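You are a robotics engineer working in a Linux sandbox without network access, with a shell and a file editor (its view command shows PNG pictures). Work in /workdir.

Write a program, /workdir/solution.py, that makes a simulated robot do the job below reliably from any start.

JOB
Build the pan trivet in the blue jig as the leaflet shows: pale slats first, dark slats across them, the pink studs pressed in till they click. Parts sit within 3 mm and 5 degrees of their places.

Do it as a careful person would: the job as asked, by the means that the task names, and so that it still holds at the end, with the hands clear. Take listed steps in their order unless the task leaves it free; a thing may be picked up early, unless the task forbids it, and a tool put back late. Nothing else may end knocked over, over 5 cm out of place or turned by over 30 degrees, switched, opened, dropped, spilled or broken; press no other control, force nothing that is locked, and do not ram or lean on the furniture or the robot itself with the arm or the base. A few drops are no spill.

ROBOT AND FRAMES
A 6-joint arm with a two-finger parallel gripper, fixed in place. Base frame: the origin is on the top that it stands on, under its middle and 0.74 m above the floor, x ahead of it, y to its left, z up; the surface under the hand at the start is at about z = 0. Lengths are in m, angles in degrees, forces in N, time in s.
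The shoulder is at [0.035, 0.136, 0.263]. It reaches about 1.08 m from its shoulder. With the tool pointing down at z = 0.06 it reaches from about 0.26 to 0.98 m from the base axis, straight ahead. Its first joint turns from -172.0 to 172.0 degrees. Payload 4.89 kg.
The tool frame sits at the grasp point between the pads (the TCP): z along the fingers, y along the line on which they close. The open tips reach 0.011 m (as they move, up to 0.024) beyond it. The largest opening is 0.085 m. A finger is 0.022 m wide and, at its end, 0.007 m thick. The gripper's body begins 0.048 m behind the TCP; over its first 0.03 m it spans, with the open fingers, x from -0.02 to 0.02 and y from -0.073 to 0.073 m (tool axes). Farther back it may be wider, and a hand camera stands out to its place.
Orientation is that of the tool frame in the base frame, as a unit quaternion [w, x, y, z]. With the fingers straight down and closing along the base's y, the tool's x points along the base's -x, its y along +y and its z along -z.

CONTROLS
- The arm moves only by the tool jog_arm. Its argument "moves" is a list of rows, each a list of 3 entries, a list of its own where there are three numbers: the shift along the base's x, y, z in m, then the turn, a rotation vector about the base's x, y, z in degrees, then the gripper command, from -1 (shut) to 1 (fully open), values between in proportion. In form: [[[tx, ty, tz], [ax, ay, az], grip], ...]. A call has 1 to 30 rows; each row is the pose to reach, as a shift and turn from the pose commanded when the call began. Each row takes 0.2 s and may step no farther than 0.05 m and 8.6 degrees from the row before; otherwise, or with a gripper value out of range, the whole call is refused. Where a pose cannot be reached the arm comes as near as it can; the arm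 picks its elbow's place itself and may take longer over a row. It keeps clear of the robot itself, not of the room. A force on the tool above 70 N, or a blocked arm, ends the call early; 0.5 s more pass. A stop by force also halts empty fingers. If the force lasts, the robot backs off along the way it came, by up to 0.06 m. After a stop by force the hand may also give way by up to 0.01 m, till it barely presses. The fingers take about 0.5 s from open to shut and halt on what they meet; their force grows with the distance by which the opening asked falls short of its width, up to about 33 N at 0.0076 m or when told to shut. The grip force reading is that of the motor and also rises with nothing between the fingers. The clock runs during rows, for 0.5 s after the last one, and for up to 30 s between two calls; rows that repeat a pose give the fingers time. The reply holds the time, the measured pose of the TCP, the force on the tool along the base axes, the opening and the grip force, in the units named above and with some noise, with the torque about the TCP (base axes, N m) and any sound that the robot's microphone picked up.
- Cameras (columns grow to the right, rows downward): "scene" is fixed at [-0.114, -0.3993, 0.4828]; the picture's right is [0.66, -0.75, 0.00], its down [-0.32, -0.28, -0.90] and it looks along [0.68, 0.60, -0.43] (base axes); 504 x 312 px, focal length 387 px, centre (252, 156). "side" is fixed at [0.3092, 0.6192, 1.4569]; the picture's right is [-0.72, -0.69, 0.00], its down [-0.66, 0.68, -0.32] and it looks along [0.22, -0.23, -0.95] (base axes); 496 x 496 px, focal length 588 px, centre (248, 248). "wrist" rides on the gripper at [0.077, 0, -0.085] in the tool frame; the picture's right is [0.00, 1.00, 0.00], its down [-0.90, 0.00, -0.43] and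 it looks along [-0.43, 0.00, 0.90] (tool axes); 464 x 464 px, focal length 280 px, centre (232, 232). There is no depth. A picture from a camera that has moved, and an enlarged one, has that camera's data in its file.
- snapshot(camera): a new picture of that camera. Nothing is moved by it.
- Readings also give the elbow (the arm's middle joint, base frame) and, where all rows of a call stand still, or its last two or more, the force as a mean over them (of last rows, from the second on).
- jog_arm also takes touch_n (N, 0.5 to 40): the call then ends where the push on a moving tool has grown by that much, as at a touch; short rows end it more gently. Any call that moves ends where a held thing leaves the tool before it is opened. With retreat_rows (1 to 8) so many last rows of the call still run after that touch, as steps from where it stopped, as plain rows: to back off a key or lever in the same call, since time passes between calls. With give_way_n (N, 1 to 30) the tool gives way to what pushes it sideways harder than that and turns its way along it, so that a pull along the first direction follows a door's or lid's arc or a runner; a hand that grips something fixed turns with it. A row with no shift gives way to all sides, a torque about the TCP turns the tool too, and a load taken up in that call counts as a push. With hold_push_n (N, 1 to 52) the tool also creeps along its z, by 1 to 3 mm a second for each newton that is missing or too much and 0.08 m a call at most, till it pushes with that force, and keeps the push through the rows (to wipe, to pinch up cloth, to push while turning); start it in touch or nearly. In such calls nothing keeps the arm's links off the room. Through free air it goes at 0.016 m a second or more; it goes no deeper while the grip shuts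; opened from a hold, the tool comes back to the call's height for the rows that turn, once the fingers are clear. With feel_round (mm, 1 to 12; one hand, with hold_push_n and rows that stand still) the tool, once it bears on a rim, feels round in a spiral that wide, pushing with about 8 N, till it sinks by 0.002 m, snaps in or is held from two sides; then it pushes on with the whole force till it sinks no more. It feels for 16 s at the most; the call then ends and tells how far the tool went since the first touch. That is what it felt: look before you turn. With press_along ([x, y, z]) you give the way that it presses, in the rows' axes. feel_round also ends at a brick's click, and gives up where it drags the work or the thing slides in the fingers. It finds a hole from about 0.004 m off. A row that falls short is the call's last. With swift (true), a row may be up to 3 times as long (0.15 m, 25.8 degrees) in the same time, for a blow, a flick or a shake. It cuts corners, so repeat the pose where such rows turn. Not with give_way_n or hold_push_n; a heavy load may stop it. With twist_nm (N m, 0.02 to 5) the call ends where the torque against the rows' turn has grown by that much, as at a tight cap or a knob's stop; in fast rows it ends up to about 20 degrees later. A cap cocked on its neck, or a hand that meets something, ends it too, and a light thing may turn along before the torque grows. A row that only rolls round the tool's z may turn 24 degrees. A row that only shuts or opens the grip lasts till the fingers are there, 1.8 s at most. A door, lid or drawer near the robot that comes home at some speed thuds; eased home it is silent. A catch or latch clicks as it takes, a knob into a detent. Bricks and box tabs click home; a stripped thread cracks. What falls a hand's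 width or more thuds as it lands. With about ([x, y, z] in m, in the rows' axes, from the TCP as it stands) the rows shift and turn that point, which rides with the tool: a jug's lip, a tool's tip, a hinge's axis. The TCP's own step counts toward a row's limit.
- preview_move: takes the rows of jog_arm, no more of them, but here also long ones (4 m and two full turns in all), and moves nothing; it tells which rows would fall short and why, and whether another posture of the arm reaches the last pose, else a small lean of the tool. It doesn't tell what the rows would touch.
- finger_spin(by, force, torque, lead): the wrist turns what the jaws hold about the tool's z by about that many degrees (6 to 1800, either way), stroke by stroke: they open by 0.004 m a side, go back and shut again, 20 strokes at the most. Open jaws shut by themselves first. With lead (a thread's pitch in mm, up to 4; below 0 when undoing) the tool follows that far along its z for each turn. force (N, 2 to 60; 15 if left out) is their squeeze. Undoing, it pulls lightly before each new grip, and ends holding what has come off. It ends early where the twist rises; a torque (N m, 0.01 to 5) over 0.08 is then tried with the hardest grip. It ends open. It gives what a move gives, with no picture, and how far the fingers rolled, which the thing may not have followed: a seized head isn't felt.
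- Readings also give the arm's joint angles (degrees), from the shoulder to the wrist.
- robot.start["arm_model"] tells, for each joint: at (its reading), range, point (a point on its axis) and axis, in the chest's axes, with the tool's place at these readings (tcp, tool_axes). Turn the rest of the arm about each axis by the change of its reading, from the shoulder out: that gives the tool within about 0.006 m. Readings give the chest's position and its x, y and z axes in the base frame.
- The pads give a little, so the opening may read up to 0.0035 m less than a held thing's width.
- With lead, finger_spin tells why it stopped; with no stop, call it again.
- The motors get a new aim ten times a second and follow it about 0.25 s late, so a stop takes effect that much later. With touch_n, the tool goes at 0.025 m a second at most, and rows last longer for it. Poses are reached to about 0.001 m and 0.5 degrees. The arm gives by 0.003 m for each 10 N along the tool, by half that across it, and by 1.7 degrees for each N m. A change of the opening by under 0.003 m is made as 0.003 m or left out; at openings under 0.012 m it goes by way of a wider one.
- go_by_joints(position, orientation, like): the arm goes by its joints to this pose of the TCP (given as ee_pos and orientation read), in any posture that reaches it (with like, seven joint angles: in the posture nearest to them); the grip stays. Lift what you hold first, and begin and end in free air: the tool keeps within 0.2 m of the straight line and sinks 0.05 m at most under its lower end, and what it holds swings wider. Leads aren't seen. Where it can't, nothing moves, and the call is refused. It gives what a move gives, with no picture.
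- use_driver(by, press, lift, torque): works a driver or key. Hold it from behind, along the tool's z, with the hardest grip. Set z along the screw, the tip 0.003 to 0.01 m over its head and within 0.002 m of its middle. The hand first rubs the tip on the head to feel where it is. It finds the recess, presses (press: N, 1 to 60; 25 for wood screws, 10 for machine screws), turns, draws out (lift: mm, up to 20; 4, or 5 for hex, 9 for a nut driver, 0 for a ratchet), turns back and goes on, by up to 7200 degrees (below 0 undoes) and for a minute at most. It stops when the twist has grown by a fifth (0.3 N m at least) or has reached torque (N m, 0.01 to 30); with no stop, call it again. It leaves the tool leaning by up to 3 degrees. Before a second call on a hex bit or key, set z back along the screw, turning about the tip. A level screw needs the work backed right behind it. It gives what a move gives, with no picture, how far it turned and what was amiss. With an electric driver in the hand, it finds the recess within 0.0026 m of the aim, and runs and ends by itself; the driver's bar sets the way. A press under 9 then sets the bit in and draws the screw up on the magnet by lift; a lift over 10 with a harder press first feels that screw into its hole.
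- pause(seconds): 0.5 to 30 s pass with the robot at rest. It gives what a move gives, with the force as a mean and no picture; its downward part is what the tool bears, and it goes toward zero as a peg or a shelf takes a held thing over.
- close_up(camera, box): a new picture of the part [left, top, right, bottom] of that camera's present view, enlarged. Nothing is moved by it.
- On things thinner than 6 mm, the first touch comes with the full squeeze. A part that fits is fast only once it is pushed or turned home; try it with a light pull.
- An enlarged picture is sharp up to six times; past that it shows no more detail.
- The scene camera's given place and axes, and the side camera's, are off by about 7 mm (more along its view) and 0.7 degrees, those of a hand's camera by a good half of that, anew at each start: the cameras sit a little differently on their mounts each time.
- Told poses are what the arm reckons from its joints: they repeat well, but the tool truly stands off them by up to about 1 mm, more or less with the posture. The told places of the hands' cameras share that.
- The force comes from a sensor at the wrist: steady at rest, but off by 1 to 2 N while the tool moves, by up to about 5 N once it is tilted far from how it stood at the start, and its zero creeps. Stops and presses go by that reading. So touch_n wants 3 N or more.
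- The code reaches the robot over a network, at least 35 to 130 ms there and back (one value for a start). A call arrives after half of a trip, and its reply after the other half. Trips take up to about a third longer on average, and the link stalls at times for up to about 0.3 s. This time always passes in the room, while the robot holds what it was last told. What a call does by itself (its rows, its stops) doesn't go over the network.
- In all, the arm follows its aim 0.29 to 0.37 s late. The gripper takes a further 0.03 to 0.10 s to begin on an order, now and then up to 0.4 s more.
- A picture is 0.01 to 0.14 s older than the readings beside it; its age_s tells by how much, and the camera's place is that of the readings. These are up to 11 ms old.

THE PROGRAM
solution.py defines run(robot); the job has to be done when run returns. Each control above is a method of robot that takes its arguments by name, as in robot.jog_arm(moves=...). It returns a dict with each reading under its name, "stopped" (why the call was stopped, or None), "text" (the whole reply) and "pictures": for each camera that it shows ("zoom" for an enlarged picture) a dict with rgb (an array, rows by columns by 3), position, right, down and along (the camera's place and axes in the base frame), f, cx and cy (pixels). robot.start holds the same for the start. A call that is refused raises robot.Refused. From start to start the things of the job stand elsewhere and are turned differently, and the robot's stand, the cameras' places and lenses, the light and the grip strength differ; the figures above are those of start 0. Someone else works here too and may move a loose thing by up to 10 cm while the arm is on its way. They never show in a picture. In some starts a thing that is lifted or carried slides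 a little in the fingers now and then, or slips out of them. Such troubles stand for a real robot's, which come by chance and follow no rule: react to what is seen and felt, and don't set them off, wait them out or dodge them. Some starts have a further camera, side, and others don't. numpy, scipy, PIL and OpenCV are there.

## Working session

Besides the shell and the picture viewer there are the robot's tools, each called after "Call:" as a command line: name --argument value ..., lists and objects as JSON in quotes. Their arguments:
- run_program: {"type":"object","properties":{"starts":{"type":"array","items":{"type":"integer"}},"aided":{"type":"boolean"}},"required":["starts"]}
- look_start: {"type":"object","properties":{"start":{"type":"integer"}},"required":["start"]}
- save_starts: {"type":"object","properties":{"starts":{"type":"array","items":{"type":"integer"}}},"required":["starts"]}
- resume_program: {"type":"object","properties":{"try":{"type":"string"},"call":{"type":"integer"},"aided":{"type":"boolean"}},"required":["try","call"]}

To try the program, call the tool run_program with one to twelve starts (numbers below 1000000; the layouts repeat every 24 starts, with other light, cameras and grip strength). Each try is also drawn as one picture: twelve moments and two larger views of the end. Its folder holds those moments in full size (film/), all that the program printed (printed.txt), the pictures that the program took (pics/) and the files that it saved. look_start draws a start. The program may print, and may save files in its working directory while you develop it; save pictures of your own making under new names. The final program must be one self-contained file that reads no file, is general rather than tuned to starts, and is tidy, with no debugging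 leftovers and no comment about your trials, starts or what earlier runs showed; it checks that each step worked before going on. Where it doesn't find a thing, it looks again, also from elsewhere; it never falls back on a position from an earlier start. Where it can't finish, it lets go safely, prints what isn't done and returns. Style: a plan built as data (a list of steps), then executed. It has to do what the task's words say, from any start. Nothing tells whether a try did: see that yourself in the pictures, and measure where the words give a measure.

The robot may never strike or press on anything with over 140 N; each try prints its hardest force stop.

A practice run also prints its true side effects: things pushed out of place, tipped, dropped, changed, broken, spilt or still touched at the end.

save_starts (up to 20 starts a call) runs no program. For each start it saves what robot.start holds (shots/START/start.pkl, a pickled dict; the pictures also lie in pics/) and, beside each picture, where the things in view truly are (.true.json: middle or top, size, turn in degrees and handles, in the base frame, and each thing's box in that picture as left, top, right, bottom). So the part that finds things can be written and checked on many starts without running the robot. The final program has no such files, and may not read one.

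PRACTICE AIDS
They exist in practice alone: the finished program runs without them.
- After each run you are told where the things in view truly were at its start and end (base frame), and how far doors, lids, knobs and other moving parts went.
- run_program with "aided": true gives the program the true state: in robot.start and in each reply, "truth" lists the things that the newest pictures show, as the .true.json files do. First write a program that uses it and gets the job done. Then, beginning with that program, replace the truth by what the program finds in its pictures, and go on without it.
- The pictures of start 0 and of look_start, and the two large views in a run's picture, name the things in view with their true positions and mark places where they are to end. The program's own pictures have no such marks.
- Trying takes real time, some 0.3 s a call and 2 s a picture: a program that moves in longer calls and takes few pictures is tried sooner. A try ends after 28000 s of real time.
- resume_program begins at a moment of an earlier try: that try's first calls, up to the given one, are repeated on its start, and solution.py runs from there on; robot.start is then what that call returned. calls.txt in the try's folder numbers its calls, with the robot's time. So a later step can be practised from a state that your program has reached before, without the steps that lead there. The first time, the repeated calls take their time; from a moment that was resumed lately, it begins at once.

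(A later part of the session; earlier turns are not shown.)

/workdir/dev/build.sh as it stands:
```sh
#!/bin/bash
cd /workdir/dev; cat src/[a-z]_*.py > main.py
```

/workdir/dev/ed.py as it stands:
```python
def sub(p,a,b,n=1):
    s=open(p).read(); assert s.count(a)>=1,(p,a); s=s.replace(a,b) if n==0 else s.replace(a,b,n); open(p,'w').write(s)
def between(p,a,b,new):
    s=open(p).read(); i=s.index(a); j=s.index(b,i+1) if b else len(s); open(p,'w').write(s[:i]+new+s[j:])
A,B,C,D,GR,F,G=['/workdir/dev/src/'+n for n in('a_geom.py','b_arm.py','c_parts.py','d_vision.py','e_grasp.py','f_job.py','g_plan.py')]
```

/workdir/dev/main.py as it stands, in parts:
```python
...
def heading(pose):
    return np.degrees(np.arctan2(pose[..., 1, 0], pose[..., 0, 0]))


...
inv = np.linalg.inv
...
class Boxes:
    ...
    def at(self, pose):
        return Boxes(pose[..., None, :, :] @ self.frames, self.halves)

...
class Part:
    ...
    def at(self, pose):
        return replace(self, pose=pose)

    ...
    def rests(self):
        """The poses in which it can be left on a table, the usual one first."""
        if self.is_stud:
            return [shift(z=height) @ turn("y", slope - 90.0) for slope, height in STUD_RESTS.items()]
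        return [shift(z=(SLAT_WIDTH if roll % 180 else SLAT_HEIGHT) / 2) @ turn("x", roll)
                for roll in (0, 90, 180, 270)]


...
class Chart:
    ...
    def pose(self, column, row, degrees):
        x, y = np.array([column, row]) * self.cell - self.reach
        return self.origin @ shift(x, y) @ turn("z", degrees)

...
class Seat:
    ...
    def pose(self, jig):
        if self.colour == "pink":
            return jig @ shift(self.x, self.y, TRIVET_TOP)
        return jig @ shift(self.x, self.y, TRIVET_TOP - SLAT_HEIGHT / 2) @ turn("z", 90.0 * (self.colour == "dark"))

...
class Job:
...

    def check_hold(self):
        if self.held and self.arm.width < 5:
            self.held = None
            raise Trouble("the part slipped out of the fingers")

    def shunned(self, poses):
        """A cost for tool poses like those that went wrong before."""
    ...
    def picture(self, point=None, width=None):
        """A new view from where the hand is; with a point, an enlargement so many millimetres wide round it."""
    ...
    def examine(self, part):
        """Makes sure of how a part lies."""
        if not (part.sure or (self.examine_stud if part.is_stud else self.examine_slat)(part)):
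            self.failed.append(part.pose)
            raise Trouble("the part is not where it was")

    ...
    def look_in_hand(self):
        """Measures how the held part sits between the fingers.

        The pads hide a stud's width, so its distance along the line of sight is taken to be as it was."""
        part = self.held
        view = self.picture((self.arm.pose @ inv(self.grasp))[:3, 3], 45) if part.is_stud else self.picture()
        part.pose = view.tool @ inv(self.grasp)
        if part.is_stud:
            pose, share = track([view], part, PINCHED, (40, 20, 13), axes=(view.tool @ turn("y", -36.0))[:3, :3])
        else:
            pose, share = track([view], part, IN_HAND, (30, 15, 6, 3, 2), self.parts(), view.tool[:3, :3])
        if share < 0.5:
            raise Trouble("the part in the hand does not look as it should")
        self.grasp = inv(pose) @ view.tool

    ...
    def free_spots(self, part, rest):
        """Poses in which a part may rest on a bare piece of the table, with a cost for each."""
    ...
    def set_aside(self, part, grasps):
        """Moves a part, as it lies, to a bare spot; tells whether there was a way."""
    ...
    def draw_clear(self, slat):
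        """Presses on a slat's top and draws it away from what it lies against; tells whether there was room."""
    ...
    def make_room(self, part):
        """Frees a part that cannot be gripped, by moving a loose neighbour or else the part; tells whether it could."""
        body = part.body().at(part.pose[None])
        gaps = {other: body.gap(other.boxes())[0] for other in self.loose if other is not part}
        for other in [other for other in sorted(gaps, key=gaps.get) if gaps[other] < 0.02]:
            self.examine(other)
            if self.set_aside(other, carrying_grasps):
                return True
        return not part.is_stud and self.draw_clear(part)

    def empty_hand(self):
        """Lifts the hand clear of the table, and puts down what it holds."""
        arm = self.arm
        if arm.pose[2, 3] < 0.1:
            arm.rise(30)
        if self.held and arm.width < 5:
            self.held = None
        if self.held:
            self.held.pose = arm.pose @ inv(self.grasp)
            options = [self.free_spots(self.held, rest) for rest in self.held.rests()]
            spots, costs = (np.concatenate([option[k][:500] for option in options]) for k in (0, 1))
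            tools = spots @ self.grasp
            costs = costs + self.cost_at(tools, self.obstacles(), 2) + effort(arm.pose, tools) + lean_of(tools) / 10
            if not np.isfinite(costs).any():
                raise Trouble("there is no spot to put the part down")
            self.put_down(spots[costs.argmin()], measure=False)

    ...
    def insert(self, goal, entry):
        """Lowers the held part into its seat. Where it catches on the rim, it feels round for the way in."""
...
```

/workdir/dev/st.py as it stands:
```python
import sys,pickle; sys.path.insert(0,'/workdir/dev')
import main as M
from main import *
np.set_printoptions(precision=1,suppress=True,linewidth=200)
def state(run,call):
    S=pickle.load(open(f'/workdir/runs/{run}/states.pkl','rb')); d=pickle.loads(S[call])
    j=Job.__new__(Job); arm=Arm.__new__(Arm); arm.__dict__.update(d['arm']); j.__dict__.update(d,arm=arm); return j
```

```bash
cd /workdir/dev; cat hooks.py | head -80; ls ../runs/043_start1022 | head; grep -n "" ../runs/043_start1022/trace.txt | sed -n 1,200p | grep -n -i -E "drop|trouble|room|draw|no part" | head -30
```

```text
# development hooks: logs pictures, fits and calls
import pickle,time,sys,traceback
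import main as M
from main import *
np.set_printoptions(precision=1,suppress=True,linewidth=200)
LOG=[]; OUT=None; T0=time.time()
def say(*a): print(*a,file=OUT,flush=True)
def six(T): return np.r_[T[:3,3]*1000,np.degrees(rotation_vector(T[:3,:3]))]
def who(n=2): 
    f=sys._getframe(n); o=[]
    while f and len(o)<3:
        if f.f_code.co_filename.endswith('main.py') and f.f_code.co_name not in('follow','straight','<lambda>'): o.append(f.f_code.co_name)
        f=f.f_back
    return '<'.join(o)
JOB=[None]
RESUME=None
def install():
    global OUT; OUT=open('trace.txt','w')
    J=M.Job; init=J.__init__
    def i2(s,*a):
        JOB[0]=s
        if not RESUME: return init(s,*a)
        run,call=RESUME; d=pickle.loads(pickle.load(open(f'/workdir/runs/{run}/states.pkl','rb'))[call]); CALLS[0]=call
        arm=M.Arm.__new__(M.Arm); arm.__dict__.update(d['arm'],robot=a[0]); s.__dict__.update(d,robot=a[0],arm=arm)
    J.__init__=i2
    vi=M.View.__init__
    def v2(s,eye,pic,p,w):
        vi(s,eye,pic,p,w); s.idx=len(LOG); LOG.append(dict(tag=who(),pic=pic,p=np.array(p),w=w,fits=[],truth=TRUTH[0]))
    M.View.__init__=v2
    tr=M.track
    def t2(views,part,*a,**k):
        P,q=tr(views,part,*a,**k); w=who()
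        for v in views: LOG[v.idx]['fits'].append((part.colour,part.size,part.pose.copy(),P,q,w))
        if 'list_parts' not in w and not w.startswith(('locate_','inspect','fit_stud')): say('    track',views[0].idx,w,part.colour,part.size,'d',six(inv(part.pose)@P),'q%.2f'%q,'at',(inv(JOB[0].jig)@P)[:3,3]*1000)
        return P,q
    M.track=t2
    lh=J.look_in_hand
    def lh2(s):
        lh(s)
        if TRUTH[0] and s.held.is_stud:
            P=s.arm.pose@inv(s.grasp); mid=place(P,np.array([0,0,.001])); T=[t for t in TRUTH[0] if 'stud' in t['name']]
            if T:
                t=min(T,key=lambda t:length(np.array(t['centre'])-mid)); R=s.jig[:3,:3]
                o='      TRUE-est stud (jig axes) %s tilt %s toolx %s'%((np.array(t['centre'])-mid)@R*1000,t.get('tilt'),s.arm.pose[:3,2]@R)
                D=[t for t in TRUTH[0] if 'long dark' in t['name']]
                for seat,p in s.built.items():
                    if seat.kind==('dark',210) and abs(place(inv(s.jig),mid)[0]*1000-seat.x)<10 and D:
                        t=min(D,key=lambda t:length(np.array(t['centre'])-p.pose[:3,3])); o+=' slat %s'%((np.array(t['centre'])-p.pose[:3,3])@R*1000)
                say(o)
    J.look_in_hand=lh2
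    fo=M.Arm.follow
    def f2(s,poses,**kw):
        r=fo(s,poses,**kw); w=who()
        if r or kw or w.startswith('grip') or 'heard' in s.reply['text'] or w.startswith('rise<fit_stud'):
            say('    t%.0f'%s.reply['time_s'],w,'err',(s.pose-poses[-1])[:3,3]*1000,'F',np.array(s.reply['force']),'w%.1f'%s.width,(r or '')[:70],s.reply['text'].partition('heard:')[2].partition('\n')[0])
        return r
    M.Arm.follow=f2
    ch=J.choose
    def c2(s,part,*a,**k):
        t=time.time(); p=ch(s,part,*a,**k)
        if p is None: say('    choose None',part.colour,(inv(s.jig)@part.pose)[:3,3]*1000)
        else: say('    choose',part.colour,'open',p.opening,'lean %.0f/%.0f'%(np.degrees(np.arccos(np.clip(-p.tool[2,2],-1,1))),np.degrees(np.arccos(np.clip(-(p.goal@p.grasp)[2,2],-1,1)))),'camup %.1f'%p.tool[2,0],'tip',place(p.grasp,np.array([0,0,.0237]))*1000,'t%.1f'%(time.time()-t))
        return p
    J.choose=c2
    lp=J.list_parts
    def l2(s,views):
        lp(s,views); say('    parts',[v.idx for v in views],' '.join('%s%d(%.0f,%.0f,%.0f)%d'%(p.colour[:2],p.size,*((inv(s.jig)@p.pose)[:3,3]*1000),p.sure) for p in s.loose))
    J.list_parts=l2
    tv=J.travel
    def tv2(s,goal):
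        try: tv(s,goal)
        except M.Trouble as e:
            say('    TRAVEL',e,'goal',six(goal),'is',six(s.arm.pose),'ang %.1f'%angle(goal,s.arm.pose),'q',solve_arm(goal[None])[0][0],s.arm.reply['text'][:900].replace('\n',' | ')); raise
    J.travel=tv2
    def wrapex(ex):
        def ex2(s,p):
            r=ex(s,p); say('    examined',len(LOG)-1,p.kind,six(inv(s.jig)@p.pose),'z',p.pose[2,:3],p.sure,r); return r
        return ex2
    J.examine_stud=wrapex(J.examine_stud); J.examine_slat=wrapex(J.examine_slat)
    ins=J.inspect
calls.txt
film
film.png
log.pkl
pics
printed.txt
solution.py
state.pkl
states.pkl
trace.txt
12:12:   DROP ('pale', 210) [-58.5   5.1  81.1]
13:13:    t83 travel<insert<fill err [ 4.8 38.2 -0.1] F [0.3 0.  0. ] w0.0 dropped 
15:15:TROUBLE the part slipped out of the fingers call 43
86:86:   DROP ('dark', 210) [125.1  13.2  92.6]
87:87:    t318 travel<insert<fill err [  32.9 -125.     4.2] F [-0.1  0.6  0.1] w0.0 dropped 
89:89:TROUBLE the part slipped out of the fingers call 163
127:127:TROUBLE no part for it can be taken call 210
136:136:TROUBLE no part for it can be taken call 221
145:145:TROUBLE no part for it can be taken call 231
154:154:TROUBLE no part for it can be taken call 242
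163:163:TROUBLE no part for it can be taken call 252
172:172:TROUBLE no part for it can be taken call 263
181:181:TROUBLE no part for it can be taken call 273
190:190:TROUBLE no part for it can be taken call 283
```

```bash
cd /workdir/dev; sed -n 1,159p src/a_geom.py
```

```text
"""Builds the pan trivet in its jig: pale slats, dark slats across them, then the studs.

The job is a list of steps (PLAN). Everything is found with the wrist camera, whose mounting
error is first measured on the jig. Poses are 4 x 4 matrices in the base frame, in metres;
the sizes of the parts and of the hand are written in millimetres.
"""
import itertools
from collections import Counter
from dataclasses import dataclass, field, replace
from typing import Callable

import cv2
import numpy as np
from scipy.optimize import least_squares
from scipy.sparse.csgraph import dijkstra
from scipy.spatial.transform import Rotation

MM = 0.001
UP = np.array([0.0, 0.0, 1.0])
DOWN = np.diag([-1.0, 1.0, -1.0, 1.0])


class Trouble(Exception):
    """A step did not work; the message says what was seen or felt."""


# ---------------------------------------------------------------- geometry

def shift(x=0.0, y=0.0, z=0.0):
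    """Translation(s) by so many millimetres."""
    offset = np.stack(np.broadcast_arrays(x, y, z), -1) * MM
    return frame(np.eye(3), offset)


def turn(axis, degrees):
    """Rotation(s) about the axis 'x', 'y' or 'z'."""
    return frame(rotation(np.radians(degrees)[..., None] * np.eye(3)["xyz".index(axis)]), np.zeros(3))


def rotation(vector):
    vector = np.asarray(vector, float)
    return Rotation.from_rotvec(vector.reshape(-1, 3)).as_matrix().reshape(vector.shape + (3,))


def rotation_vector(matrix):
    return Rotation.from_matrix(matrix.reshape(-1, 3, 3)).as_rotvec().reshape(matrix.shape[:-1])


def frame(axes, origin):
    pose = np.zeros(np.broadcast_shapes(np.shape(axes)[:-2], np.shape(origin)[:-1]) + (4, 4))
    pose[..., :3, :3], pose[..., :3, 3], pose[..., 3, 3] = axes, origin, 1.0
    return pose


def nudge(six):
    """A small motion given as three shifts (mm) and a rotation vector (degrees)."""
    return frame(rotation(np.radians(six[3:])), np.asarray(six[:3]) * MM)


def moved(pose, offset):
    return frame(pose[..., :3, :3], pose[..., :3, 3] + offset)


def place(pose, points):
    return points @ pose[:3, :3].T + pose[:3, 3]


def heading(pose):
    return np.degrees(np.arctan2(pose[..., 1, 0], pose[..., 0, 0]))


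def length(vector):
    return np.linalg.norm(vector, axis=-1)


def unit(vector):
    return vector / (length(vector)[..., None] + 1e-12)


def dot(a, b):
    return (a * b).sum(-1)


def wrap(degrees):
    return (degrees + 180.0) % 360.0 - 180.0


def distance(a, b):
    return length(a[..., :3, 3] - b[..., :3, 3])


def angle(a, b):
    return np.degrees(np.arccos(np.clip(((a[..., :3, :3] * b[..., :3, :3]).sum((-1, -2)) - 1) / 2, -1, 1)))


def grid(*axes):
    """Every combination of the values, as one flat array for each argument."""
    return [a.ravel().astype(float) for a in np.meshgrid(*axes, indexing="ij")]


inv = np.linalg.inv


@dataclass
class Boxes:
    """Oriented boxes: frames (..., n, 4, 4) at their middles and half sizes (n, 3)."""
    frames: np.ndarray
    halves: np.ndarray

    @staticmethod
    def of(*spans):
        """From rows of (x0, x1, y0, y1, z0, z1) in millimetres."""
        spans = np.array(spans, float).reshape(-1, 3, 2)
        return Boxes(shift(*spans.mean(2).T), np.abs(spans[..., 1] - spans[..., 0]) * MM / 2)

    def at(self, pose):
        return Boxes(pose[..., None, :, :] @ self.frames, self.halves)

    def grown(self, millimetres):
        return Boxes(self.frames, self.halves + millimetres * MM)

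    def __add__(self, other):
        return Boxes(np.concatenate([self.frames, other.frames], -3), np.concatenate([self.halves, other.halves]))

    def __getitem__(self, which):
        return Boxes(self.frames[..., which, :, :], self.halves[which])

    def corners(self):
        signs = np.array(list(itertools.product((-1, 1), repeat=3)))
        return np.array([place(f, signs * h) for f, h in zip(self.frames, self.halves)])

    def extents(self):
        return (np.abs(self.frames[..., :3, :3]) @ self.halves[..., None])[..., 0]

    def top_under(self, point, near):
        """The height of the highest of these level boxes that lies under a point or so many millimetres beside it."""
        local = np.einsum("nji,nj->ni", self.frames[:, :3, :3], (point - self.frames[:, :3, 3]) * [1, 1, 0])
        tops = self.frames[:, 2, 3] + self.extents()[:, 2]
        return tops[(np.abs(local) < self.halves + near * MM).all(1) & (tops < point[2] + 10 * MM)].max(initial=0)

    def gap(self, fixed, cap=0.03):
        """For each of the m placings (m, n, 4, 4): the least gap to the fixed boxes, at most cap."""
        if len(self.frames) > 500:
            return np.concatenate([Boxes(half, self.halves).gap(fixed, cap) for half in np.array_split(self.frames, 2)])
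        apart = np.abs(self.frames[:, :, None, :3, 3] - fixed.frames[:, :3, 3])
        m, i, j = np.nonzero((apart - self.extents()[:, :, None] - fixed.extents()).max(-1) < cap)
        one, two, a, b = self.frames[m, i], fixed.frames[j], self.halves[i], fixed.halves[j]
        r = one[:, :3, :3].swapaxes(1, 2) @ two[:, :3, :3]
        t = np.einsum("nji,nj->ni", one[:, :3, :3], two[:, :3, 3] - one[:, :3, 3])
        q, u, v = np.abs(r), [1, 2, 0], [2, 0, 1]
        own = np.abs(t) - a - np.einsum("nij,nj->ni", q, b)
        other = np.abs(np.einsum("ni,nij->nj", t, r)) - b - np.einsum("ni,nij->nj", a, q)
        crossed = (np.abs(t[:, v, None] * r[:, u] - t[:, u, None] * r[:, v])
                   - a[:, u, None] * q[:, v] - a[:, v, None] * q[:, u]
                   - b[:, None, u] * q[:, :, v] - b[:, None, v] * q[:, :, u])
        crossed = np.where(q < 0.999, crossed / np.sqrt(np.maximum(1 - r * r, 1e-6)), -1.0)
        gaps = np.full(len(self.frames), cap)
        np.minimum.at(gaps, m, np.hstack([own, other, crossed.reshape(-1, 9)]).max(1))
        return gaps
```

```bash
cd /workdir/dev; sed -n 80,140p hooks.py; sed -n 86,137p ../runs/043_start1022/trace.txt | cut -c1-220; ls ../runs/043_start1022/film; cat > /tmp/t1.py <<'E'
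import sys; sys.path.insert(0,'/workdir/dev')
from st import *
j=state('043_start1022',210)
for p in j.loose: print(p.kind,(inv(j.jig)@p.pose)[:3,3]*1000,'hd %.0f'%heading(inv(j.jig)@p.pose),p.pose[2,:3],p.sure)
print([str(s) for s in j.built])
E
python3 /tmp/t1.py
```

```text
    ins=J.inspect
    def in2(s):
        try: ins(s)
        finally: say('    inspect',len(LOG)-1,' '.join('%s(%.1f,%.1f)%.2f'%(c[:2],*(inv(P0)@P)[:2,3]*1000,q) for c,_,P0,P,q,w in LOG[-1]['fits']))
    J.inspect=in2
    co=M.Step.carry_out
    def co2(st,job):
        say('STEP',st.name,'t%.0f real%.0f'%(job.arm.reply['time_s'],time.time()-T0),'call',CALLS[0])
        d=dict(job.__dict__); d.pop('robot'); d['views']=[]; d['arm']={k:v for k,v in job.arm.__dict__.items() if k!='robot'}; d['lens']={k:(v if k!='rgb' else v*0) for k,v in d['lens'].items()}
        STATES[CALLS[0]]=pickle.dumps(d)
        try: co(st,job)
        except Exception as e: say('TROUBLE',e,'call',CALLS[0]); raise
    M.Step.carry_out=co2
CALLS=[0]; TRUTH=[None]; STATES={}
class Count:
    def __init__(s,r): s.r=r
    def __getattr__(s,n):
        a=getattr(s.r,n)
        if n in('jog_arm','snapshot','close_up','pause','preview_move'):
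            def f(**k):
                CALLS[0]+=1; r=a(**k); TRUTH[0]=r.get('truth'); return r
            return f
        return a
def run(robot):
    install()
    try: M.run(Count(robot))
    finally:
        j=JOB[0]; say('END t%.0f real%.0f'%(j.arm.reply['time_s'],time.time()-T0),'mount',six(inv(CAMERA)@j.eye.mount))
        pickle.dump(STATES,open('states.pkl','wb')); pickle.dump(LOG,open('log.pkl','wb')); pickle.dump(dict(jig=j.jig,mount=j.eye.mount,tint=j.eye.tint,room=(j.room.frames,j.room.halves),tall=(j.tall.frames,j.tall.halves)),open('state.pkl','wb'))
   DROP ('dark', 210) [125.1  13.2  92.6]
    t318 travel<insert<fill err [  32.9 -125.     4.2] F [-0.1  0.6  0.1] w0.0 dropped 
    TRAVEL the part slipped out of the fingers goal [ 265.4 -499.9   88.3    0.2 -179.7   -0. ] is [ 298.3 -624.9   92.5    2.  -179.9    0.4] ang 1.2 q [-81.9  26.3 116.7 143.   90.3 -82. ] time_s: 317.6 | ee_pos: [0.29
TROUBLE the part slipped out of the fingers call 163
STEP find the loose parts t318 real256 call 163
    parts [39, 40, 41, 42, 43] da210(269,44,11)1 da130(319,25,11)1 da210(377,57,11)1 da130(166,19,11)1 da210(140,40,11)0 pi0(-361,186,7)0 pi0(121,-131,7)0 pi0(-142,-153,7)0 pi0(260,-100,17)0 pi0(-260,-100,17)0 pi0(448,61
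STEP clear the jig of stray studs t332 real274 call 174
STEP lay the long dark slat at (0, 0) t332 real274 call 174
    examined 45 ('dark', 210) [144.   39.4   8.1 -68.8 -71.1  70.2] z [ 0. -1. -0.] True True
    choose None dark [144.   39.4   8.1]
    choose None dark [144.   39.4   8.1]
    choose None dark [144.   39.4   8.1]
    choose None dark [165.5  18.5  11.2]
    choose dark open 30 lean 0/0 camup -0.0 tip [-20.   0.   4.] t0.0
    track 46 take<fetch<fill dark 210 d [-0.4 -0.   0.1  0.  -0.1 -0. ] q0.99 at [268.7  44.   11.2]
    choose dark open 30 lean 0/0 camup -0.0 tip [-20.   0.   4.] t0.0
    t357 take<fetch<fill err [ 0.1  0.1 -0.6] F [-0.1  0.7  0.3] w30.4  
    t359 grip<take<fetch err [ 0.  -0.1  0.1] F [-0.2  0.6  0.2] w16.0  
    track 47 look_in_hand<insert<fill dark 210 d [ 0.3  0.1  0.  -0.   0.1  0.1] q0.91 at [-0.2  0.2 59.2]
    t369 insert<fill<lay_slat err [ 0.2 -0.1  2.7] F [-1.2  3.   7.9] w16.0  
    t370 grip<let_go<fill err [ 0.   0.  -0.1] F [-0.1  0.8  0.4] w24.8  
    t378 touch_top<lay_slat<carry_out err [-0.1 -0.   8.1] F [0.1 0.9 1.3] w0.0 stopped in row 18: the force on the tool changed by as much as was ask 
STEP lay the long dark slat at (40, 0) t380 real307 call 194
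    choose None dark [144.   39.4   8.1]
    choose None dark [144.   39.4   8.1]
    choose None dark [144.   39.4   8.1]
    choose None dark [165.5  18.5  11.2]
    choose dark open 30 lean 0/0 camup -0.0 tip [-20.   0.   4.] t0.1
    track 48 take<fetch<fill dark 210 d [-0.3 -0.2  0.   0.   0.1 -0. ] q0.95 at [377.4  56.5  11.1]
    choose dark open 30 lean 0/0 camup 0.0 tip [-20.   0.   4.] t0.0
    t388 take<fetch<fill err [-0.9  0.9  0.1] F [0.3 0.7 0.8] w30.0  
    t389 grip<take<fetch err [0.1 0.  0.1] F [0.3 0.7 0.4] w16.0  
    track 49 look_in_hand<insert<fill dark 210 d [ 0.1  0.6  0.1 -0.2  0.1 -0.2] q0.94 at [39.4  0.1 59.5]
    t400 insert<fill<lay_slat err [ 0.3 -0.6  2.2] F [-0.9  2.1  4.8] w16.0  
    t401 grip<let_go<fill err [0. 0. 0.] F [0.  0.4 0.1] w24.8  
    t410 touch_top<lay_slat<carry_out err [ 0.2 -0.1  8. ] F [-0.3  0.5  1.3] w0.0 stopped in row 18: the force on the tool changed by as much as was ask 
STEP lay the long dark slat at (-40, 0) t411 real329 call 210
    choose None dark [144.   39.4   8.1]
    choose None dark [144.   39.4   8.1]
    choose None dark [144.   39.4   8.1]
    choose None dark [165.5  18.5  11.2]
TROUBLE no part for it can be taken call 210
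STEP find the loose parts t411 real330 call 210
    parts [50, 51, 52, 53, 54] da130(319,25,11)1 da130(166,19,11)1 da210(144,39,8)1 pi0(-360,186,7)0 pi0(-142,-153,7)0 pi0(121,-132,7)0 pi0(-260,-100,17)0 pi0(260,-100,17)0 pi0(447,61,7)0
STEP clear the jig of stray studs t429 real340 call 221
STEP lay the long dark slat at (-40, 0) t429 real340 call 221
    choose None dark [144.   39.4   8.1]
    choose None dark [144.   39.4   8.1]
    choose None dark [144.   39.4   8.1]
    choose None dark [165.5  18.5  11.2]
TROUBLE no part for it can be taken call 221
STEP find the loose parts t429 real341 call 221
00_0s.png
01_25s.png
02_52s.png
03_87s.png
04_120s.png
05_161s.png
06_189s.png
07_237s.png
08_296s.png
09_369s.png
10_458s.png
11_538s.png
('dark', 130) [318.7  24.9  11.1] hd 82 [ 0. -0.  1.] True
('dark', 130) [165.5  18.5  11.2] hd 91 [0. 0. 1.] True
('dark', 210) [144.   39.4   8.1] hd 92 [ 0. -1. -0.] True
('pink', 0) [-361.   186.3    7.1] hd 90 [0. 0. 1.] False
('pink', 0) [ 121.  -131.     7.1] hd 90 [0. 0. 1.] False
('pink', 0) [-141.8 -153.4    7.1] hd 90 [0. 0. 1.] False
('pink', 0) [ 259.8 -100.    17.1] hd 90 [0. 0. 1.] False
('pink', 0) [-260.1  -99.9   17.1] hd 90 [0. 0. 1.] False
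('pink', 0) [447.5  61.1   7.1] hd 90 [0. 0. 1.] False
['long pale slat at (0, 0)', 'long pale slat at (0, 40)', 'long pale slat at (0, -40)', 'short pale slat at (0, 80)', 'short pale slat at (0, -80)', 'long dark slat at (0, 0)', 'long dark slat at (40, 0)']
```

View /workdir/runs/043_start1022/film/11_538s.png

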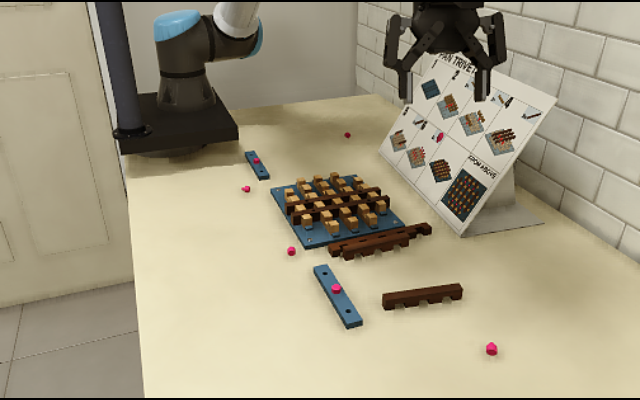

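```bash
cd /workdir/dev; cat > /tmp/e.py <<'E'
import sys; sys.path.insert(0,'/workdir/dev')
from ed import *
sub(F,'''        for other in [other for other in sorted(gaps, key=gaps.get) if gaps[other] < 0.02]:
            self.examine(other)
            if self.set_aside(other, carrying_grasps):
                return True
        return not part.is_stud and self.draw_clear(part)
''','''        neighbours = [other for other in sorted(gaps, key=gaps.get) if gaps[other] < 0.02]
        for other in neighbours:
            self.examine(other)
            if self.set_aside(other, carrying_grasps):
                return True
        return any(self.draw_clear(slat) for slat in neighbours + [part] if not slat.is_stud)
''')
sub(F,'''    def check_hold(self):
        if self.held and self.arm.width < 5:
            self.held = None
''','''    def check_hold(self):
        """Makes sure that the part is still held. One that is not will first be sought where it was taken from."""
        if self.held and self.arm.width < 5:
            self.loose.append(replace(self.held, sure=False))
            self.held = None
''')
sub(F,'''        part = self.held
        view = self.picture((self.arm.pose @ inv(self.grasp))[:3, 3], 45) if part.is_stud else self.picture()
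        part.pose = view.tool @ inv(self.grasp)
''','''        view = self.picture((self.arm.pose @ inv(self.grasp))[:3, 3], 45) if self.held.is_stud else self.picture()
        part = self.held.at(view.tool @ inv(self.grasp))
''')
sub(F,'''            self.held.pose = arm.pose @ inv(self.grasp)
            options = [self.free_spots(self.held, rest) for rest in self.held.rests()]
''','''            options = [self.free_spots(self.held.at(arm.pose @ inv(self.grasp)), rest) for rest in self.held.rests()]
''')
E
python3 /tmp/e.py; ./build.sh; python3 lint.py; cat ../solution.py; grep -n "" ../runs/043_start1015/trace.txt | grep -E "DROP|TROUBLE" | head
```

```text
1777 lines; longest 120
['            print(f"{step.name}: {trouble}")', '    print("not done: " + "; ".join(left) if left else "the trivet is built")']
import sys; sys.path.insert(0,'/workdir/dev')
from exp8 import run
12:TROUBLE the fingers met something call 40
22:   DROP ('pale', 210) [-258.7   98.4  191.9]
25:TROUBLE the part slipped out of the fingers call 60
45:   DROP ('pale', 210) [-120.1   40.7   81.3]
48:TROUBLE the part slipped out of the fingers call 95
78:   DROP ('pale', 210) [-83.5 -22.4  82.3]
81:TROUBLE the part slipped out of the fingers call 148
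102:TROUBLE the part slipped out of the fingers call 181
108:TROUBLE the part is not where it was call 195
114:TROUBLE no part for it is in sight call 222
```

Call:
run_program --starts '[1015,1022,1018,1019,1020,1021]'

```text
start 1015: the program ran to its end; ended at 2045 s after 972 calls; force stops 0; side effects: none; picture: runs/044_start1015/film.png
truly, at the start (base frame, m): long pale slat middle [0.502, -0.028, 0.011], turned 45.0 degrees; short pale slat middle [0.524, 0.042, 0.011], turned 46.0 degrees; long pale slat middle [0.441, 0.054, 0.011], turned 50.0 degrees; long pale slat middle [0.396, 0.078, 0.011], turned 45.0 degrees; short pale slat middle [0.213, 0.058, 0.011], turned -145.0 degrees; short dark slat middle [0.75, -0.255, 0.011], turned 40.0 degrees; long dark slat middle [0.774, -0.321, 0.011], turned 39.0 degrees; long dark slat middle [0.817, -0.365, 0.011], turned 42.0 degrees; short dark slat middle [0.837, -0.4, 0.011], turned 43.0 degrees; long dark slat middle [0.865, -0.431, 0.011], turned 42.0 degrees; silicone stud middle [0.254, -0.135, 0.008], turned 155.0 degrees; silicone stud middle [0.336, -0.074, 0.013], turned -45.0 degrees; silicone stud middle [0.628, 0.018, 0.008], turned -80.0 degrees; silicone stud middle [0.515, -0.313, 0.008], turned 151.0 degrees; silicone stud middle [0.588, -0.464, 0.008], turned 148.0 degrees; silicone stud middle [1.029, -0.358, 0.008], turned 134.0 degrees
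truly, at the end (base frame, m): long pale slat middle [0.591, -0.188, 0.023], turned -44.0 degrees; short pale slat middle [0.647, -0.131, 0.023], turned 136.0 degrees; long pale slat middle [0.619, -0.159, 0.023], turned -44.0 degrees; long pale slat middle [0.562, -0.216, 0.023], turned -44.0 degrees; short pale slat middle [0.534, -0.244, 0.023], turned 136.0 degrees; short dark slat middle [0.648, -0.243, 0.023], turned 45.0 degrees; long dark slat middle [0.591, -0.188, 0.023], turned 45.0 degrees; long dark slat middle [0.619, -0.216, 0.023], turned 45.0 degrees; short dark slat middle [0.533, -0.132, 0.023], turned 45.0 degrees; long dark slat middle [0.562, -0.16, 0.023], turned 45.0 degrees; silicone stud middle [0.577, -0.258, 0.035], turned -37.0 degrees; silicone stud middle [0.604, -0.118, 0.035], turned -72.0 degrees; silicone stud middle [0.633, -0.145, 0.035], turned -136.0 degrees; silicone stud middle [0.662, -0.173, 0.035], turned -137.0 degrees; silicone stud middle [0.548, -0.23, 0.035], turned 170.0 degrees; silicone stud middle [0.52, -0.203, 0.035], turned -57.0 degrees
lay the long pale slat at (0, 0): the part slipped out of the fingers
lay the long pale slat at (0, 40): the part slipped out of the fingers
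lay the long pale slat at (0, -40): the part slipped out of the fingers
lay the short pale slat at (0, 80): the part slipped out of the fingers
lay the short pale slat at (0, -80): the part slipped out of the fingers
lay the long dark slat at (40, 0): the part slipped out of the fingers
lay the long dark slat at (-40, 0): the part slipped out of the fingers
lay the long dark slat at (-40, 0): the part is not where it was
lay the long dark slat at (-40, 0): the part is not where it was
lay the short dark slat at (-80, 0): the part slipped out of the fingers
press in the stud at (0, -60): the part slipped out of the fingers
press in the stud at (40, -60): the part slipped out of the fingers
press in the stud at (-40, -60): the part slipped out of the fingers
press in the stud at (-40, -60): the part slipped out of the fingers
the trivet is built

start 1022: the program ran to its end; ended at 1547 s after 777 calls; force stops 0; side effects: none; picture: runs/044_start1022/film.png
truly, at the start (base frame, m): long pale slat middle [0.322, -0.328, 0.011], turned -6.0 degrees; short pale slat middle [0.306, -0.256, 0.011], turned -1.0 degrees; long pale slat middle [0.418, -0.214, 0.011], turned -1.0 degrees; long pale slat middle [0.326, -0.178, 0.011], turned 0.0 degrees; short pale slat middle [0.227, -0.109, 0.011], turned -23.0 degrees; short dark slat middle [0.303, -0.657, 0.011], turned -1.0 degrees; long dark slat middle [0.35, -0.724, 0.011], turned 2.0 degrees; long dark slat middle [0.329, -0.769, 0.011], turned 5.0 degrees; short dark slat middle [0.31, -0.819, 0.011], turned -8.0 degrees; long dark slat middle [0.342, -0.877, 0.011], turned -8.0 degrees; silicone stud middle [0.471, -0.138, 0.008], turned 96.0 degrees; silicone stud middle [0.185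, -0.24, 0.013], turned -90.0 degrees; silicone stud middle [0.154, -0.619, 0.008], turned 74.0 degrees; silicone stud middle [0.13, -0.358, 0.008], turned 154.0 degrees; silicone stud middle [0.185, -0.76, 0.013], turned -90.0 degrees; silicone stud middle [0.347, -0.946, 0.008], turned 53.0 degrees
truly, at the end (base frame, m): long pale slat middle [0.285, -0.5, 0.023], turned 90.0 degrees; short pale slat middle [0.365, -0.5, 0.023], turned -90.0 degrees; long pale slat middle [0.325, -0.5, 0.023], turned 90.0 degrees; long pale slat middle [0.245, -0.5, 0.023], turned -90.0 degrees; short pale slat middle [0.205, -0.5, 0.023], turned -90.0 degrees; short dark slat middle [0.286, -0.58, 0.023], turned 0.0 degrees; long dark slat middle [0.285, -0.46, 0.023], turned 180.0 degrees; long dark slat middle [0.286, -0.54, 0.023], turned 0.0 degrees; short dark slat middle [0.285, -0.42, 0.023], turned 0.0 degrees; long dark slat middle [0.285, -0.5, 0.023], turned 0.0 degrees; silicone stud middle [0.225, -0.46, 0.035], turned 28.0 degrees; silicone stud middle [0.345, -0.5, 0.035], turned -32.0 degrees; silicone stud middle [0.345, -0.46, 0.035], turned -177.0 degrees; silicone stud middle [0.225, -0.5, 0.035], turned -138.0 degrees; silicone stud middle [0.346, -0.541, 0.035], turned -97.0 degrees; silicone stud middle [0.226, -0.54, 0.035], turned 37.0 degrees
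lay the long pale slat at (0, 0): the part slipped out of the fingers
lay the long pale slat at (0, -40): the fingers met something
lay the long dark slat at (0, 0): the part slipped out of the fingers
lay the short dark slat at (-80, 0): the part slipped out of the fingers
press in the stud at (0, 60): the part slipped out of the fingers
press in the stud at (0, -60): the part slipped out of the fingers
press in the stud at (40, -60): the part slipped out of the fingers
the trivet is built

start 1018: the program ran to its end; ended at 1300 s after 643 calls; force stops 0; side effects: none; picture: runs/044_start1018/film.png
truly, at the start (base frame, m): long pale slat middle [0.726, 0.22, 0.011], turned -52.0 degrees; short pale slat middle [0.728, 0.288, 0.011], turned -46.0 degrees; long pale slat middle [0.79, 0.3, 0.011], turned -48.0 degrees; long pale slat middle [0.87, 0.286, 0.011], turned -49.0 degrees; short pale slat middle [0.853, 0.439, 0.011], turned -27.0 degrees; short dark slat middle [0.514, -0.05, 0.011], turned -49.0 degrees; long dark slat middle [0.416, -0.049, 0.011], turned -44.0 degrees; long dark slat middle [0.396, -0.078, 0.011], turned -45.0 degrees; short dark slat middle [0.349, -0.124, 0.011], turned -19.0 degrees; long dark slat middle [0.321, -0.191, 0.011], turned 134.0 degrees; silicone stud middle [0.773, 0.513, 0.008], turned -71.0 degrees; silicone stud middle [0.532, 0.403, 0.008], turned -78.0 degrees; silicone stud middle [0.607, 0.288, 0.008], turned 15.0 degrees; silicone stud middle [0.576, 0.005, 0.008], turned 39.0 degrees; silicone stud middle [0.434, 0.036, 0.008], turned -12.0 degrees; silicone stud middle [0.346, -0.287, 0.008], turned -6.0 degrees
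truly, at the end (base frame, m): long pale slat middle [0.555, 0.151, 0.023], turned -135.0 degrees; short pale slat middle [0.612, 0.095, 0.023], turned -135.0 degrees; long pale slat middle [0.583, 0.123, 0.023], turned -135.0 degrees; long pale slat middle [0.527, 0.18, 0.023], turned 45.0 degrees; short pale slat middle [0.498, 0.208, 0.023], turned 45.0 degrees; short dark slat middle [0.499, 0.095, 0.023], turned -45.0 degrees; long dark slat middle [0.555, 0.152, 0.023], turned -45.0 degrees; long dark slat middle [0.527, 0.123, 0.023], turned -45.0 degrees; short dark slat middle [0.612, 0.209, 0.023], turned -45.0 degrees; long dark slat middle [0.583, 0.18, 0.023], turned 135.0 degrees; silicone stud middle [0.484, 0.166, 0.035], turned -10.0 degrees; silicone stud middle [0.513, 0.194, 0.035], turned -47.0 degrees; silicone stud middle [0.626, 0.138, 0.035], turned -57.0 degrees; silicone stud middle [0.598, 0.11, 0.035], turned 123.0 degrees; silicone stud middle [0.569, 0.081, 0.035], turned -62.0 degrees; silicone stud middle [0.541, 0.222, 0.035], turned 123.0 degrees
lay the long pale slat at (0, -40): the part slipped out of the fingers
lay the short pale slat at (0, -80): the part is not where it was
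lay the long dark slat at (40, 0): the part slipped out of the fingers
lay the long dark slat at (-40, 0): the part slipped out of the fingers
press in the stud at (-40, 60): the part slipped out of the fingers
press in the stud at (-40, -60): the part slipped out of the fingers
the trivet is built

start 1019: the program ran to its end; ended at 1613 s after 795 calls; force stops 0; side effects: none; picture: runs/044_start1019/film.png
truly, at the start (base frame, m): long pale slat middle [0.309, -0.353, 0.011], turned 1.0 degrees; short pale slat middle [0.333, -0.265, 0.011], turned 6.0 degrees; long pale slat middle [0.384, -0.219, 0.011], turned 2.0 degrees; long pale slat middle [0.348, -0.165, 0.011], turned -4.0 degrees; short pale slat middle [0.348, -0.105, 0.011], turned 0.0 degrees; short dark slat middle [0.24, -0.662, 0.011], turned -2.0 degrees; long dark slat middle [0.372, -0.741, 0.011], turned 2.0 degrees; long dark slat middle [0.332, -0.79, 0.011], turned -1.0 degrees; short dark slat middle [0.304, -0.828, 0.011], turned -4.0 degrees; long dark slat middle [0.276, -0.925, 0.011], turned 20.0 degrees; silicone stud middle [0.202, -0.159, 0.008], turned -74.0 degrees; silicone stud middle [0.212, -0.235, 0.008], turned -132.0 degrees; silicone stud middle [0.401, -0.42, 0.008], turned 46.0 degrees; silicone stud middle [0.386, -0.658, 0.008], turned 5.0 degrees; silicone stud middle [0.185, -0.76, 0.013], turned -90.0 degrees; silicone stud middle [0.125, -0.796, 0.008], turned -137.0 degrees
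truly, at the end (base frame, m): long pale slat middle [0.285, -0.5, 0.023], turned -90.0 degrees; short pale slat middle [0.365, -0.5, 0.023], turned 90.0 degrees; long pale slat middle [0.325, -0.5, 0.023], turned -90.0 degrees; long pale slat middle [0.245, -0.5, 0.023], turned -90.0 degrees; short pale slat middle [0.205, -0.5, 0.023], turned -90.0 degrees; short dark slat middle [0.285, -0.58, 0.023], turned 180.0 degrees; long dark slat middle [0.286, -0.5, 0.023], turned 180.0 degrees; long dark slat middle [0.285, -0.54, 0.023], turned 0.0 degrees; short dark slat middle [0.285, -0.42, 0.023], turned 180.0 degrees; long dark slat middle [0.285, -0.46, 0.023], turned 0.0 degrees; silicone stud middle [0.225, -0.46, 0.035], turned -169.0 degrees; silicone stud middle [0.345, -0.46, 0.035], turned 78.0 degrees; silicone stud middle [0.345, -0.54, 0.035], turned -168.0 degrees; silicone stud middle [0.346, -0.5, 0.035], turned 71.0 degrees; silicone stud middle [0.226, -0.5, 0.035], turned -123.0 degrees; silicone stud middle [0.225, -0.54, 0.035], turned 102.0 degrees
lay the long pale slat at (0, 0): the part slipped out of the fingers
lay the long dark slat at (0, 0): the part slipped out of the fingers
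lay the short dark slat at (80, 0): the part slipped out of the fingers
lay the short dark slat at (-80, 0): the part slipped out of the fingers
press in the stud at (0, 60): the part slipped out of the fingers
press in the stud at (-40, 60): the part slipped out of the fingers
press in the stud at (40, -60): the part slipped out of the fingers
press in the stud at (-40, -60): the part slipped out of the fingers
the trivet is built

start 1020: the program ran to its end; ended at 2113 s after 1076 calls; force stops 0; side effects: none; picture: runs/044_start1020/film.png
truly, at the start (base frame, m): long pale slat middle [0.51, -0.043, 0.011], turned 45.0 degrees; short pale slat middle [0.494, 0.008, 0.011], turned 58.0 degrees; long pale slat middle [0.441, 0.036, 0.011], turned 49.0 degrees; long pale slat middle [0.406, 0.071, 0.011], turned -138.0 degrees; short pale slat middle [0.306, 0.093, 0.011], turned 26.0 degrees; short dark slat middle [0.693, -0.31, 0.011], turned 42.0 degrees; long dark slat middle [0.8, -0.295, 0.011], turned 42.0 degrees; long dark slat middle [0.816, -0.359, 0.011], turned 45.0 degrees; short dark slat middle [0.85, -0.38, 0.011], turned 39.0 degrees; long dark slat middle [0.875, -0.439, 0.011], turned 45.0 degrees; silicone stud middle [0.505, 0.197, 0.008], turned -141.0 degrees; silicone stud middle [0.336, -0.074, 0.013], turned -45.0 degrees; silicone stud middle [0.518, -0.319, 0.008], turned -143.0 degrees; silicone stud middle [0.403, -0.061, 0.008], turned 145.0 degrees; silicone stud middle [0.604, -0.546, 0.008], turned -7.0 degrees; silicone stud middle [0.843, -0.54, 0.008], turned -64.0 degrees
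truly, at the end (base frame, m): long pale slat middle [0.59, -0.188, 0.023], turned -45.0 degrees; short pale slat middle [0.647, -0.131, 0.023], turned -45.0 degrees; long pale slat middle [0.619, -0.159, 0.023], turned -45.0 degrees; long pale slat middle [0.562, -0.216, 0.023], turned 135.0 degrees; short pale slat middle [0.534, -0.245, 0.023], turned -45.0 degrees; short dark slat middle [0.647, -0.244, 0.023], turned -135.0 degrees; long dark slat middle [0.59, -0.188, 0.023], turned -135.0 degrees; long dark slat middle [0.562, -0.16, 0.023], turned -135.0 degrees; short dark slat middle [0.534, -0.131, 0.023], turned -135.0 degrees; long dark slat middle [0.619, -0.216, 0.023], turned 45.0 degrees; silicone stud middle [0.52, -0.203, 0.035], turned 100.0 degrees; silicone stud middle [0.604, -0.117, 0.035], turned 12.0 degrees; silicone stud middle [0.633, -0.146, 0.035], turned -169.0 degrees; silicone stud middle [0.661, -0.173, 0.035], turned 145.0 degrees; silicone stud middle [0.548, -0.23, 0.035], turned 97.0 degrees; silicone stud middle [0.576, -0.259, 0.035], turned -136.0 degrees
lay the long pale slat at (0, 0): the part slipped out of the fingers
lay the short pale slat at (0, 80): the part slipped out of the fingers
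lay the short pale slat at (0, 80): the part slipped out of the fingers
lay the short pale slat at (0, -80): the part slipped out of the fingers
lay the long dark slat at (0, 0): the part slipped out of the fingers
lay the long dark slat at (40, 0): the part slipped out of the fingers
lay the long dark slat at (40, 0): the part is not where it was
lay the long dark slat at (40, 0): the part is not where it was
lay the long dark slat at (40, 0): the part is not where it was
lay the long dark slat at (-40, 0): the part is not where it was
lay the long dark slat at (-40, 0): the part is not where it was
lay the long dark slat at (-40, 0): the part is not where it was
lay the long dark slat at (-40, 0): the part is not where it was
lay the long dark slat at (-40, 0): the fingers did not close on the part
lay the long dark slat at (-40, 0): the part is not where it was
lay the long dark slat at (-40, 0): the part is not where it was
lay the short dark slat at (80, 0): the part slipped out of the fingers
lay the short dark slat at (-80, 0): the part slipped out of the fingers
lay the short dark slat at (-80, 0): the part slipped out of the fingers
lay the short dark slat at (-80, 0): the part slipped out of the fingers
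press in the stud at (40, 60): the part slipped out of the fingers
clear the jig of stray studs: the fingers met something
press in the stud at (0, -60): the part slipped out of the fingers
press in the stud at (-40, -60): the part slipped out of the fingers
the trivet is built

start 1021: the program ran to its end; ended at 1141 s after 557 calls; force stops 0; side effects: none; picture: runs/044_start1021/film.png
truly, at the start (base frame, m): long pale slat middle [0.424, -0.201, 0.011], turned 42.0 degrees; short pale slat middle [0.48, -0.049, 0.011], turned 50.0 degrees; long pale slat middle [0.408, -0.051, 0.011], turned 45.0 degrees; long pale slat middle [0.418, 0.014, 0.011], turned 42.0 degrees; short pale slat middle [0.225, -0.054, 0.011], turned 25.0 degrees; short dark slat middle [0.73, -0.33, 0.011], turned 56.0 degrees; long dark slat middle [0.752, -0.395, 0.011], turned 41.0 degrees; long dark slat middle [0.791, -0.446, 0.011], turned 50.0 degrees; short dark slat middle [0.785, -0.514, 0.011], turned 49.0 degrees; long dark slat middle [0.818, -0.566, 0.011], turned 57.0 degrees; silicone stud middle [0.408, 0.096, 0.008], turned 54.0 degrees; silicone stud middle [0.301, -0.18, 0.013], turned -45.0 degrees; silicone stud middle [0.504, -0.403, 0.008], turned 114.0 degrees; silicone stud middle [0.599, -0.434, 0.008], turned 173.0 degrees; silicone stud middle [0.668, -0.548, 0.013], turned -45.0 degrees; silicone stud middle [0.893, -0.442, 0.008], turned 107.0 degrees
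truly, at the end (base frame, m): long pale slat middle [0.555, -0.293, 0.023], turned -45.0 degrees; short pale slat middle [0.612, -0.237, 0.023], turned 135.0 degrees; long pale slat middle [0.584, -0.265, 0.023], turned -45.0 degrees; long pale slat middle [0.527, -0.322, 0.023], turned -45.0 degrees; short pale slat middle [0.499, -0.35, 0.023], turned -45.0 degrees; short dark slat middle [0.612, -0.35, 0.023], turned 45.0 degrees; long dark slat middle [0.555, -0.293, 0.023], turned 45.0 degrees; long dark slat middle [0.584, -0.322, 0.023], turned 45.0 degrees; short dark slat middle [0.58, -0.316, 0.045], turned 45.0 degrees; long dark slat middle [0.528, -0.265, 0.023], turned -135.0 degrees; silicone stud middle [0.301, -0.18, 0.013], turned -45.0 degrees; silicone stud middle [0.504, -0.403, 0.008], turned 114.0 degrees; silicone stud middle [0.599, -0.434, 0.008], turned 173.0 degrees; silicone stud middle [0.668, -0.548, 0.013], turned -45.0 degrees; silicone stud middle [0.893, -0.442, 0.008], turned 107.0 degrees
lay the long pale slat at (0, 0): the part slipped out of the fingers
lay the long dark slat at (-40, 0): the part slipped out of the fingers
lay the short dark slat at (-80, 0): the part slipped out of the fingers
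find the loose parts: there is no free way for the arm
find the loose parts: there is no free way for the arm
lay the short dark slat at (-80, 0): no part for it is in sight
lay the short dark slat at (-80, 0): no part for it is in sight
lay the short dark slat at (-80, 0): no part for it is in sight
lay the short dark slat at (-80, 0): no part for it is in sight
lay the short dark slat at (-80, 0): no part for it is in sight
lay the short dark slat at (-80, 0): no part for it is in sight
lay the short dark slat at (-80, 0): no part for it is in sight
not done: lay the short dark slat at (-80, 0); check the dark slats; press in the stud at (0, 60); press in the stud at (40, 60); press in the stud at (-40, 60); press in the stud at (0, -60); press in the stud at (40, -60); press in the stud at (-40, -60); check the trivet
```

```bash
cd /workdir/dev; grep -n "" ../runs/044_start1021/trace.txt | grep -n -A22 "DROP ('dark', 130)" | cut -c1-330 | head -60
```

```text
168:168:   DROP ('dark', 130) [ 5.6 21.4 88.5]
169-169:    t592 travel<insert<fill err [ 61.4 -59.2   0.2] F [ 1.  -0.8  0.9] w0.0 dropped 
170-170:    TRAVEL the part slipped out of the fingers goal [ 513.1 -222.1   88.2  -68.3  166.2    0. ] is [ 574.5 -281.3   88.4  -69.1  165.3   -0.2] ang 0.9 q [-41.7  22.9 122.9 146.   89.7 -86.3] time_s: 591.9 | ee_pos: [0.5745, -0.2813, 0.0884] | orientation: [0.007, -0.386, 0.923, -0.001] | force: [1.0, -0.8, 0.9] | mean fo
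171-171:TROUBLE the part slipped out of the fingers call 299
172-172:STEP find the loose parts t592 real520 call 299
173-173:    parts [66, 67, 68, 69, 70] pi0(-379,170,7)0 pi0(345,134,7)0 pi0(131,-66,7)0 pi0(-260,-100,17)0 pi0(260,-99,17)0 pi0(44,-113,7)0
174-174:    TRAVEL there is no free way for the arm goal [179.1 248.8 186.8 139.1 -77.   15.9] is [ 217.8 -276.2  210.5  -62.3 -149.1  -10.8] ang 165.4 q [ 49.4  -8.7 137.  110.3 104.9 -70.3] time_s: 640.5 | ee_pos: [0.2178, -0.2762, 0.2105] | orientation: [-0.157, 0.38, 0.909, 0.066] | force: [1.3, -0.6, 1.3] | ft_torque: [0.06
175-175:TROUBLE there is no free way for the arm call 324
176-176:STEP find the loose parts t640 real555 call 324
177-177:    parts [78, 79, 80, 81, 82] pi0(131,-67,7)0 pi0(-379,169,7)0 pi0(-260,-100,17)0 pi0(260,-99,17)0 pi0(346,133,7)0 pi0(43,-113,17)0
178-178:    TRAVEL there is no free way for the arm goal [201.3 254.4 209.6 149.1 -58.7  19.6] is [ 224.4 -276.   251.1  -66.  -157.9   -5.2] ang 178.7 q [ 49.9 -10.6 135.6 111.3 108.9 -84.8] time_s: 690.9 | ee_pos: [0.2244, -0.276, 0.2511] | orientation: [-0.077, 0.384, 0.919, 0.03] | force: [1.3, -0.9, 0.8] | ft_torque: [0.11,
179-179:TROUBLE there is no free way for the arm call 348
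180-180:STEP find the loose parts t691 real590 call 348
181-181:    parts [90, 91, 92, 93, 94] pi0(131,-67,7)0 pi0(44,-114,7)0 pi0(-379,169,7)0 pi0(-260,-100,17)0 pi0(260,-99,17)0 pi0(345,133,7)0
182-182:    parts [90, 91, 92, 93, 94, 95, 96, 97, 98, 99, 100, 101, 102] pi0(131,-67,7)0 pi0(44,-114,7)0 pi0(-260,-100,17)0 pi0(260,-99,17)0 pi0(-379,169,7)0 pi0(344,134,7)0
183-183:STEP clear the jig of stray studs t744 real632 call 374
184-184:STEP lay the short dark slat at (-80, 0) t744 real632 call 374
185-185:TROUBLE no part for it is in sight call 374
186-186:STEP find the loose parts t744 real632 call 374
187-187:    parts [103, 104, 105, 106, 107] pi0(132,-67,7)0 pi0(260,-100,17)0 pi0(-379,170,7)0 pi0(43,-114,7)0 pi0(-260,-100,17)0 pi0(345,133,7)0
188-188:    parts [103, 104, 105, 106, 107, 108, 109, 110, 111, 112, 113, 114, 115] pi0(132,-67,7)0 pi0(260,-100,17)0 pi0(43,-114,7)0 pi0(-379,170,7)0 pi0(-260,-100,17)0 pi0(344,133,7)0
189-189:STEP clear the jig of stray studs t801 real678 call 400
190-190:STEP lay the short dark slat at (-80, 0) t801 real678 call 400
```

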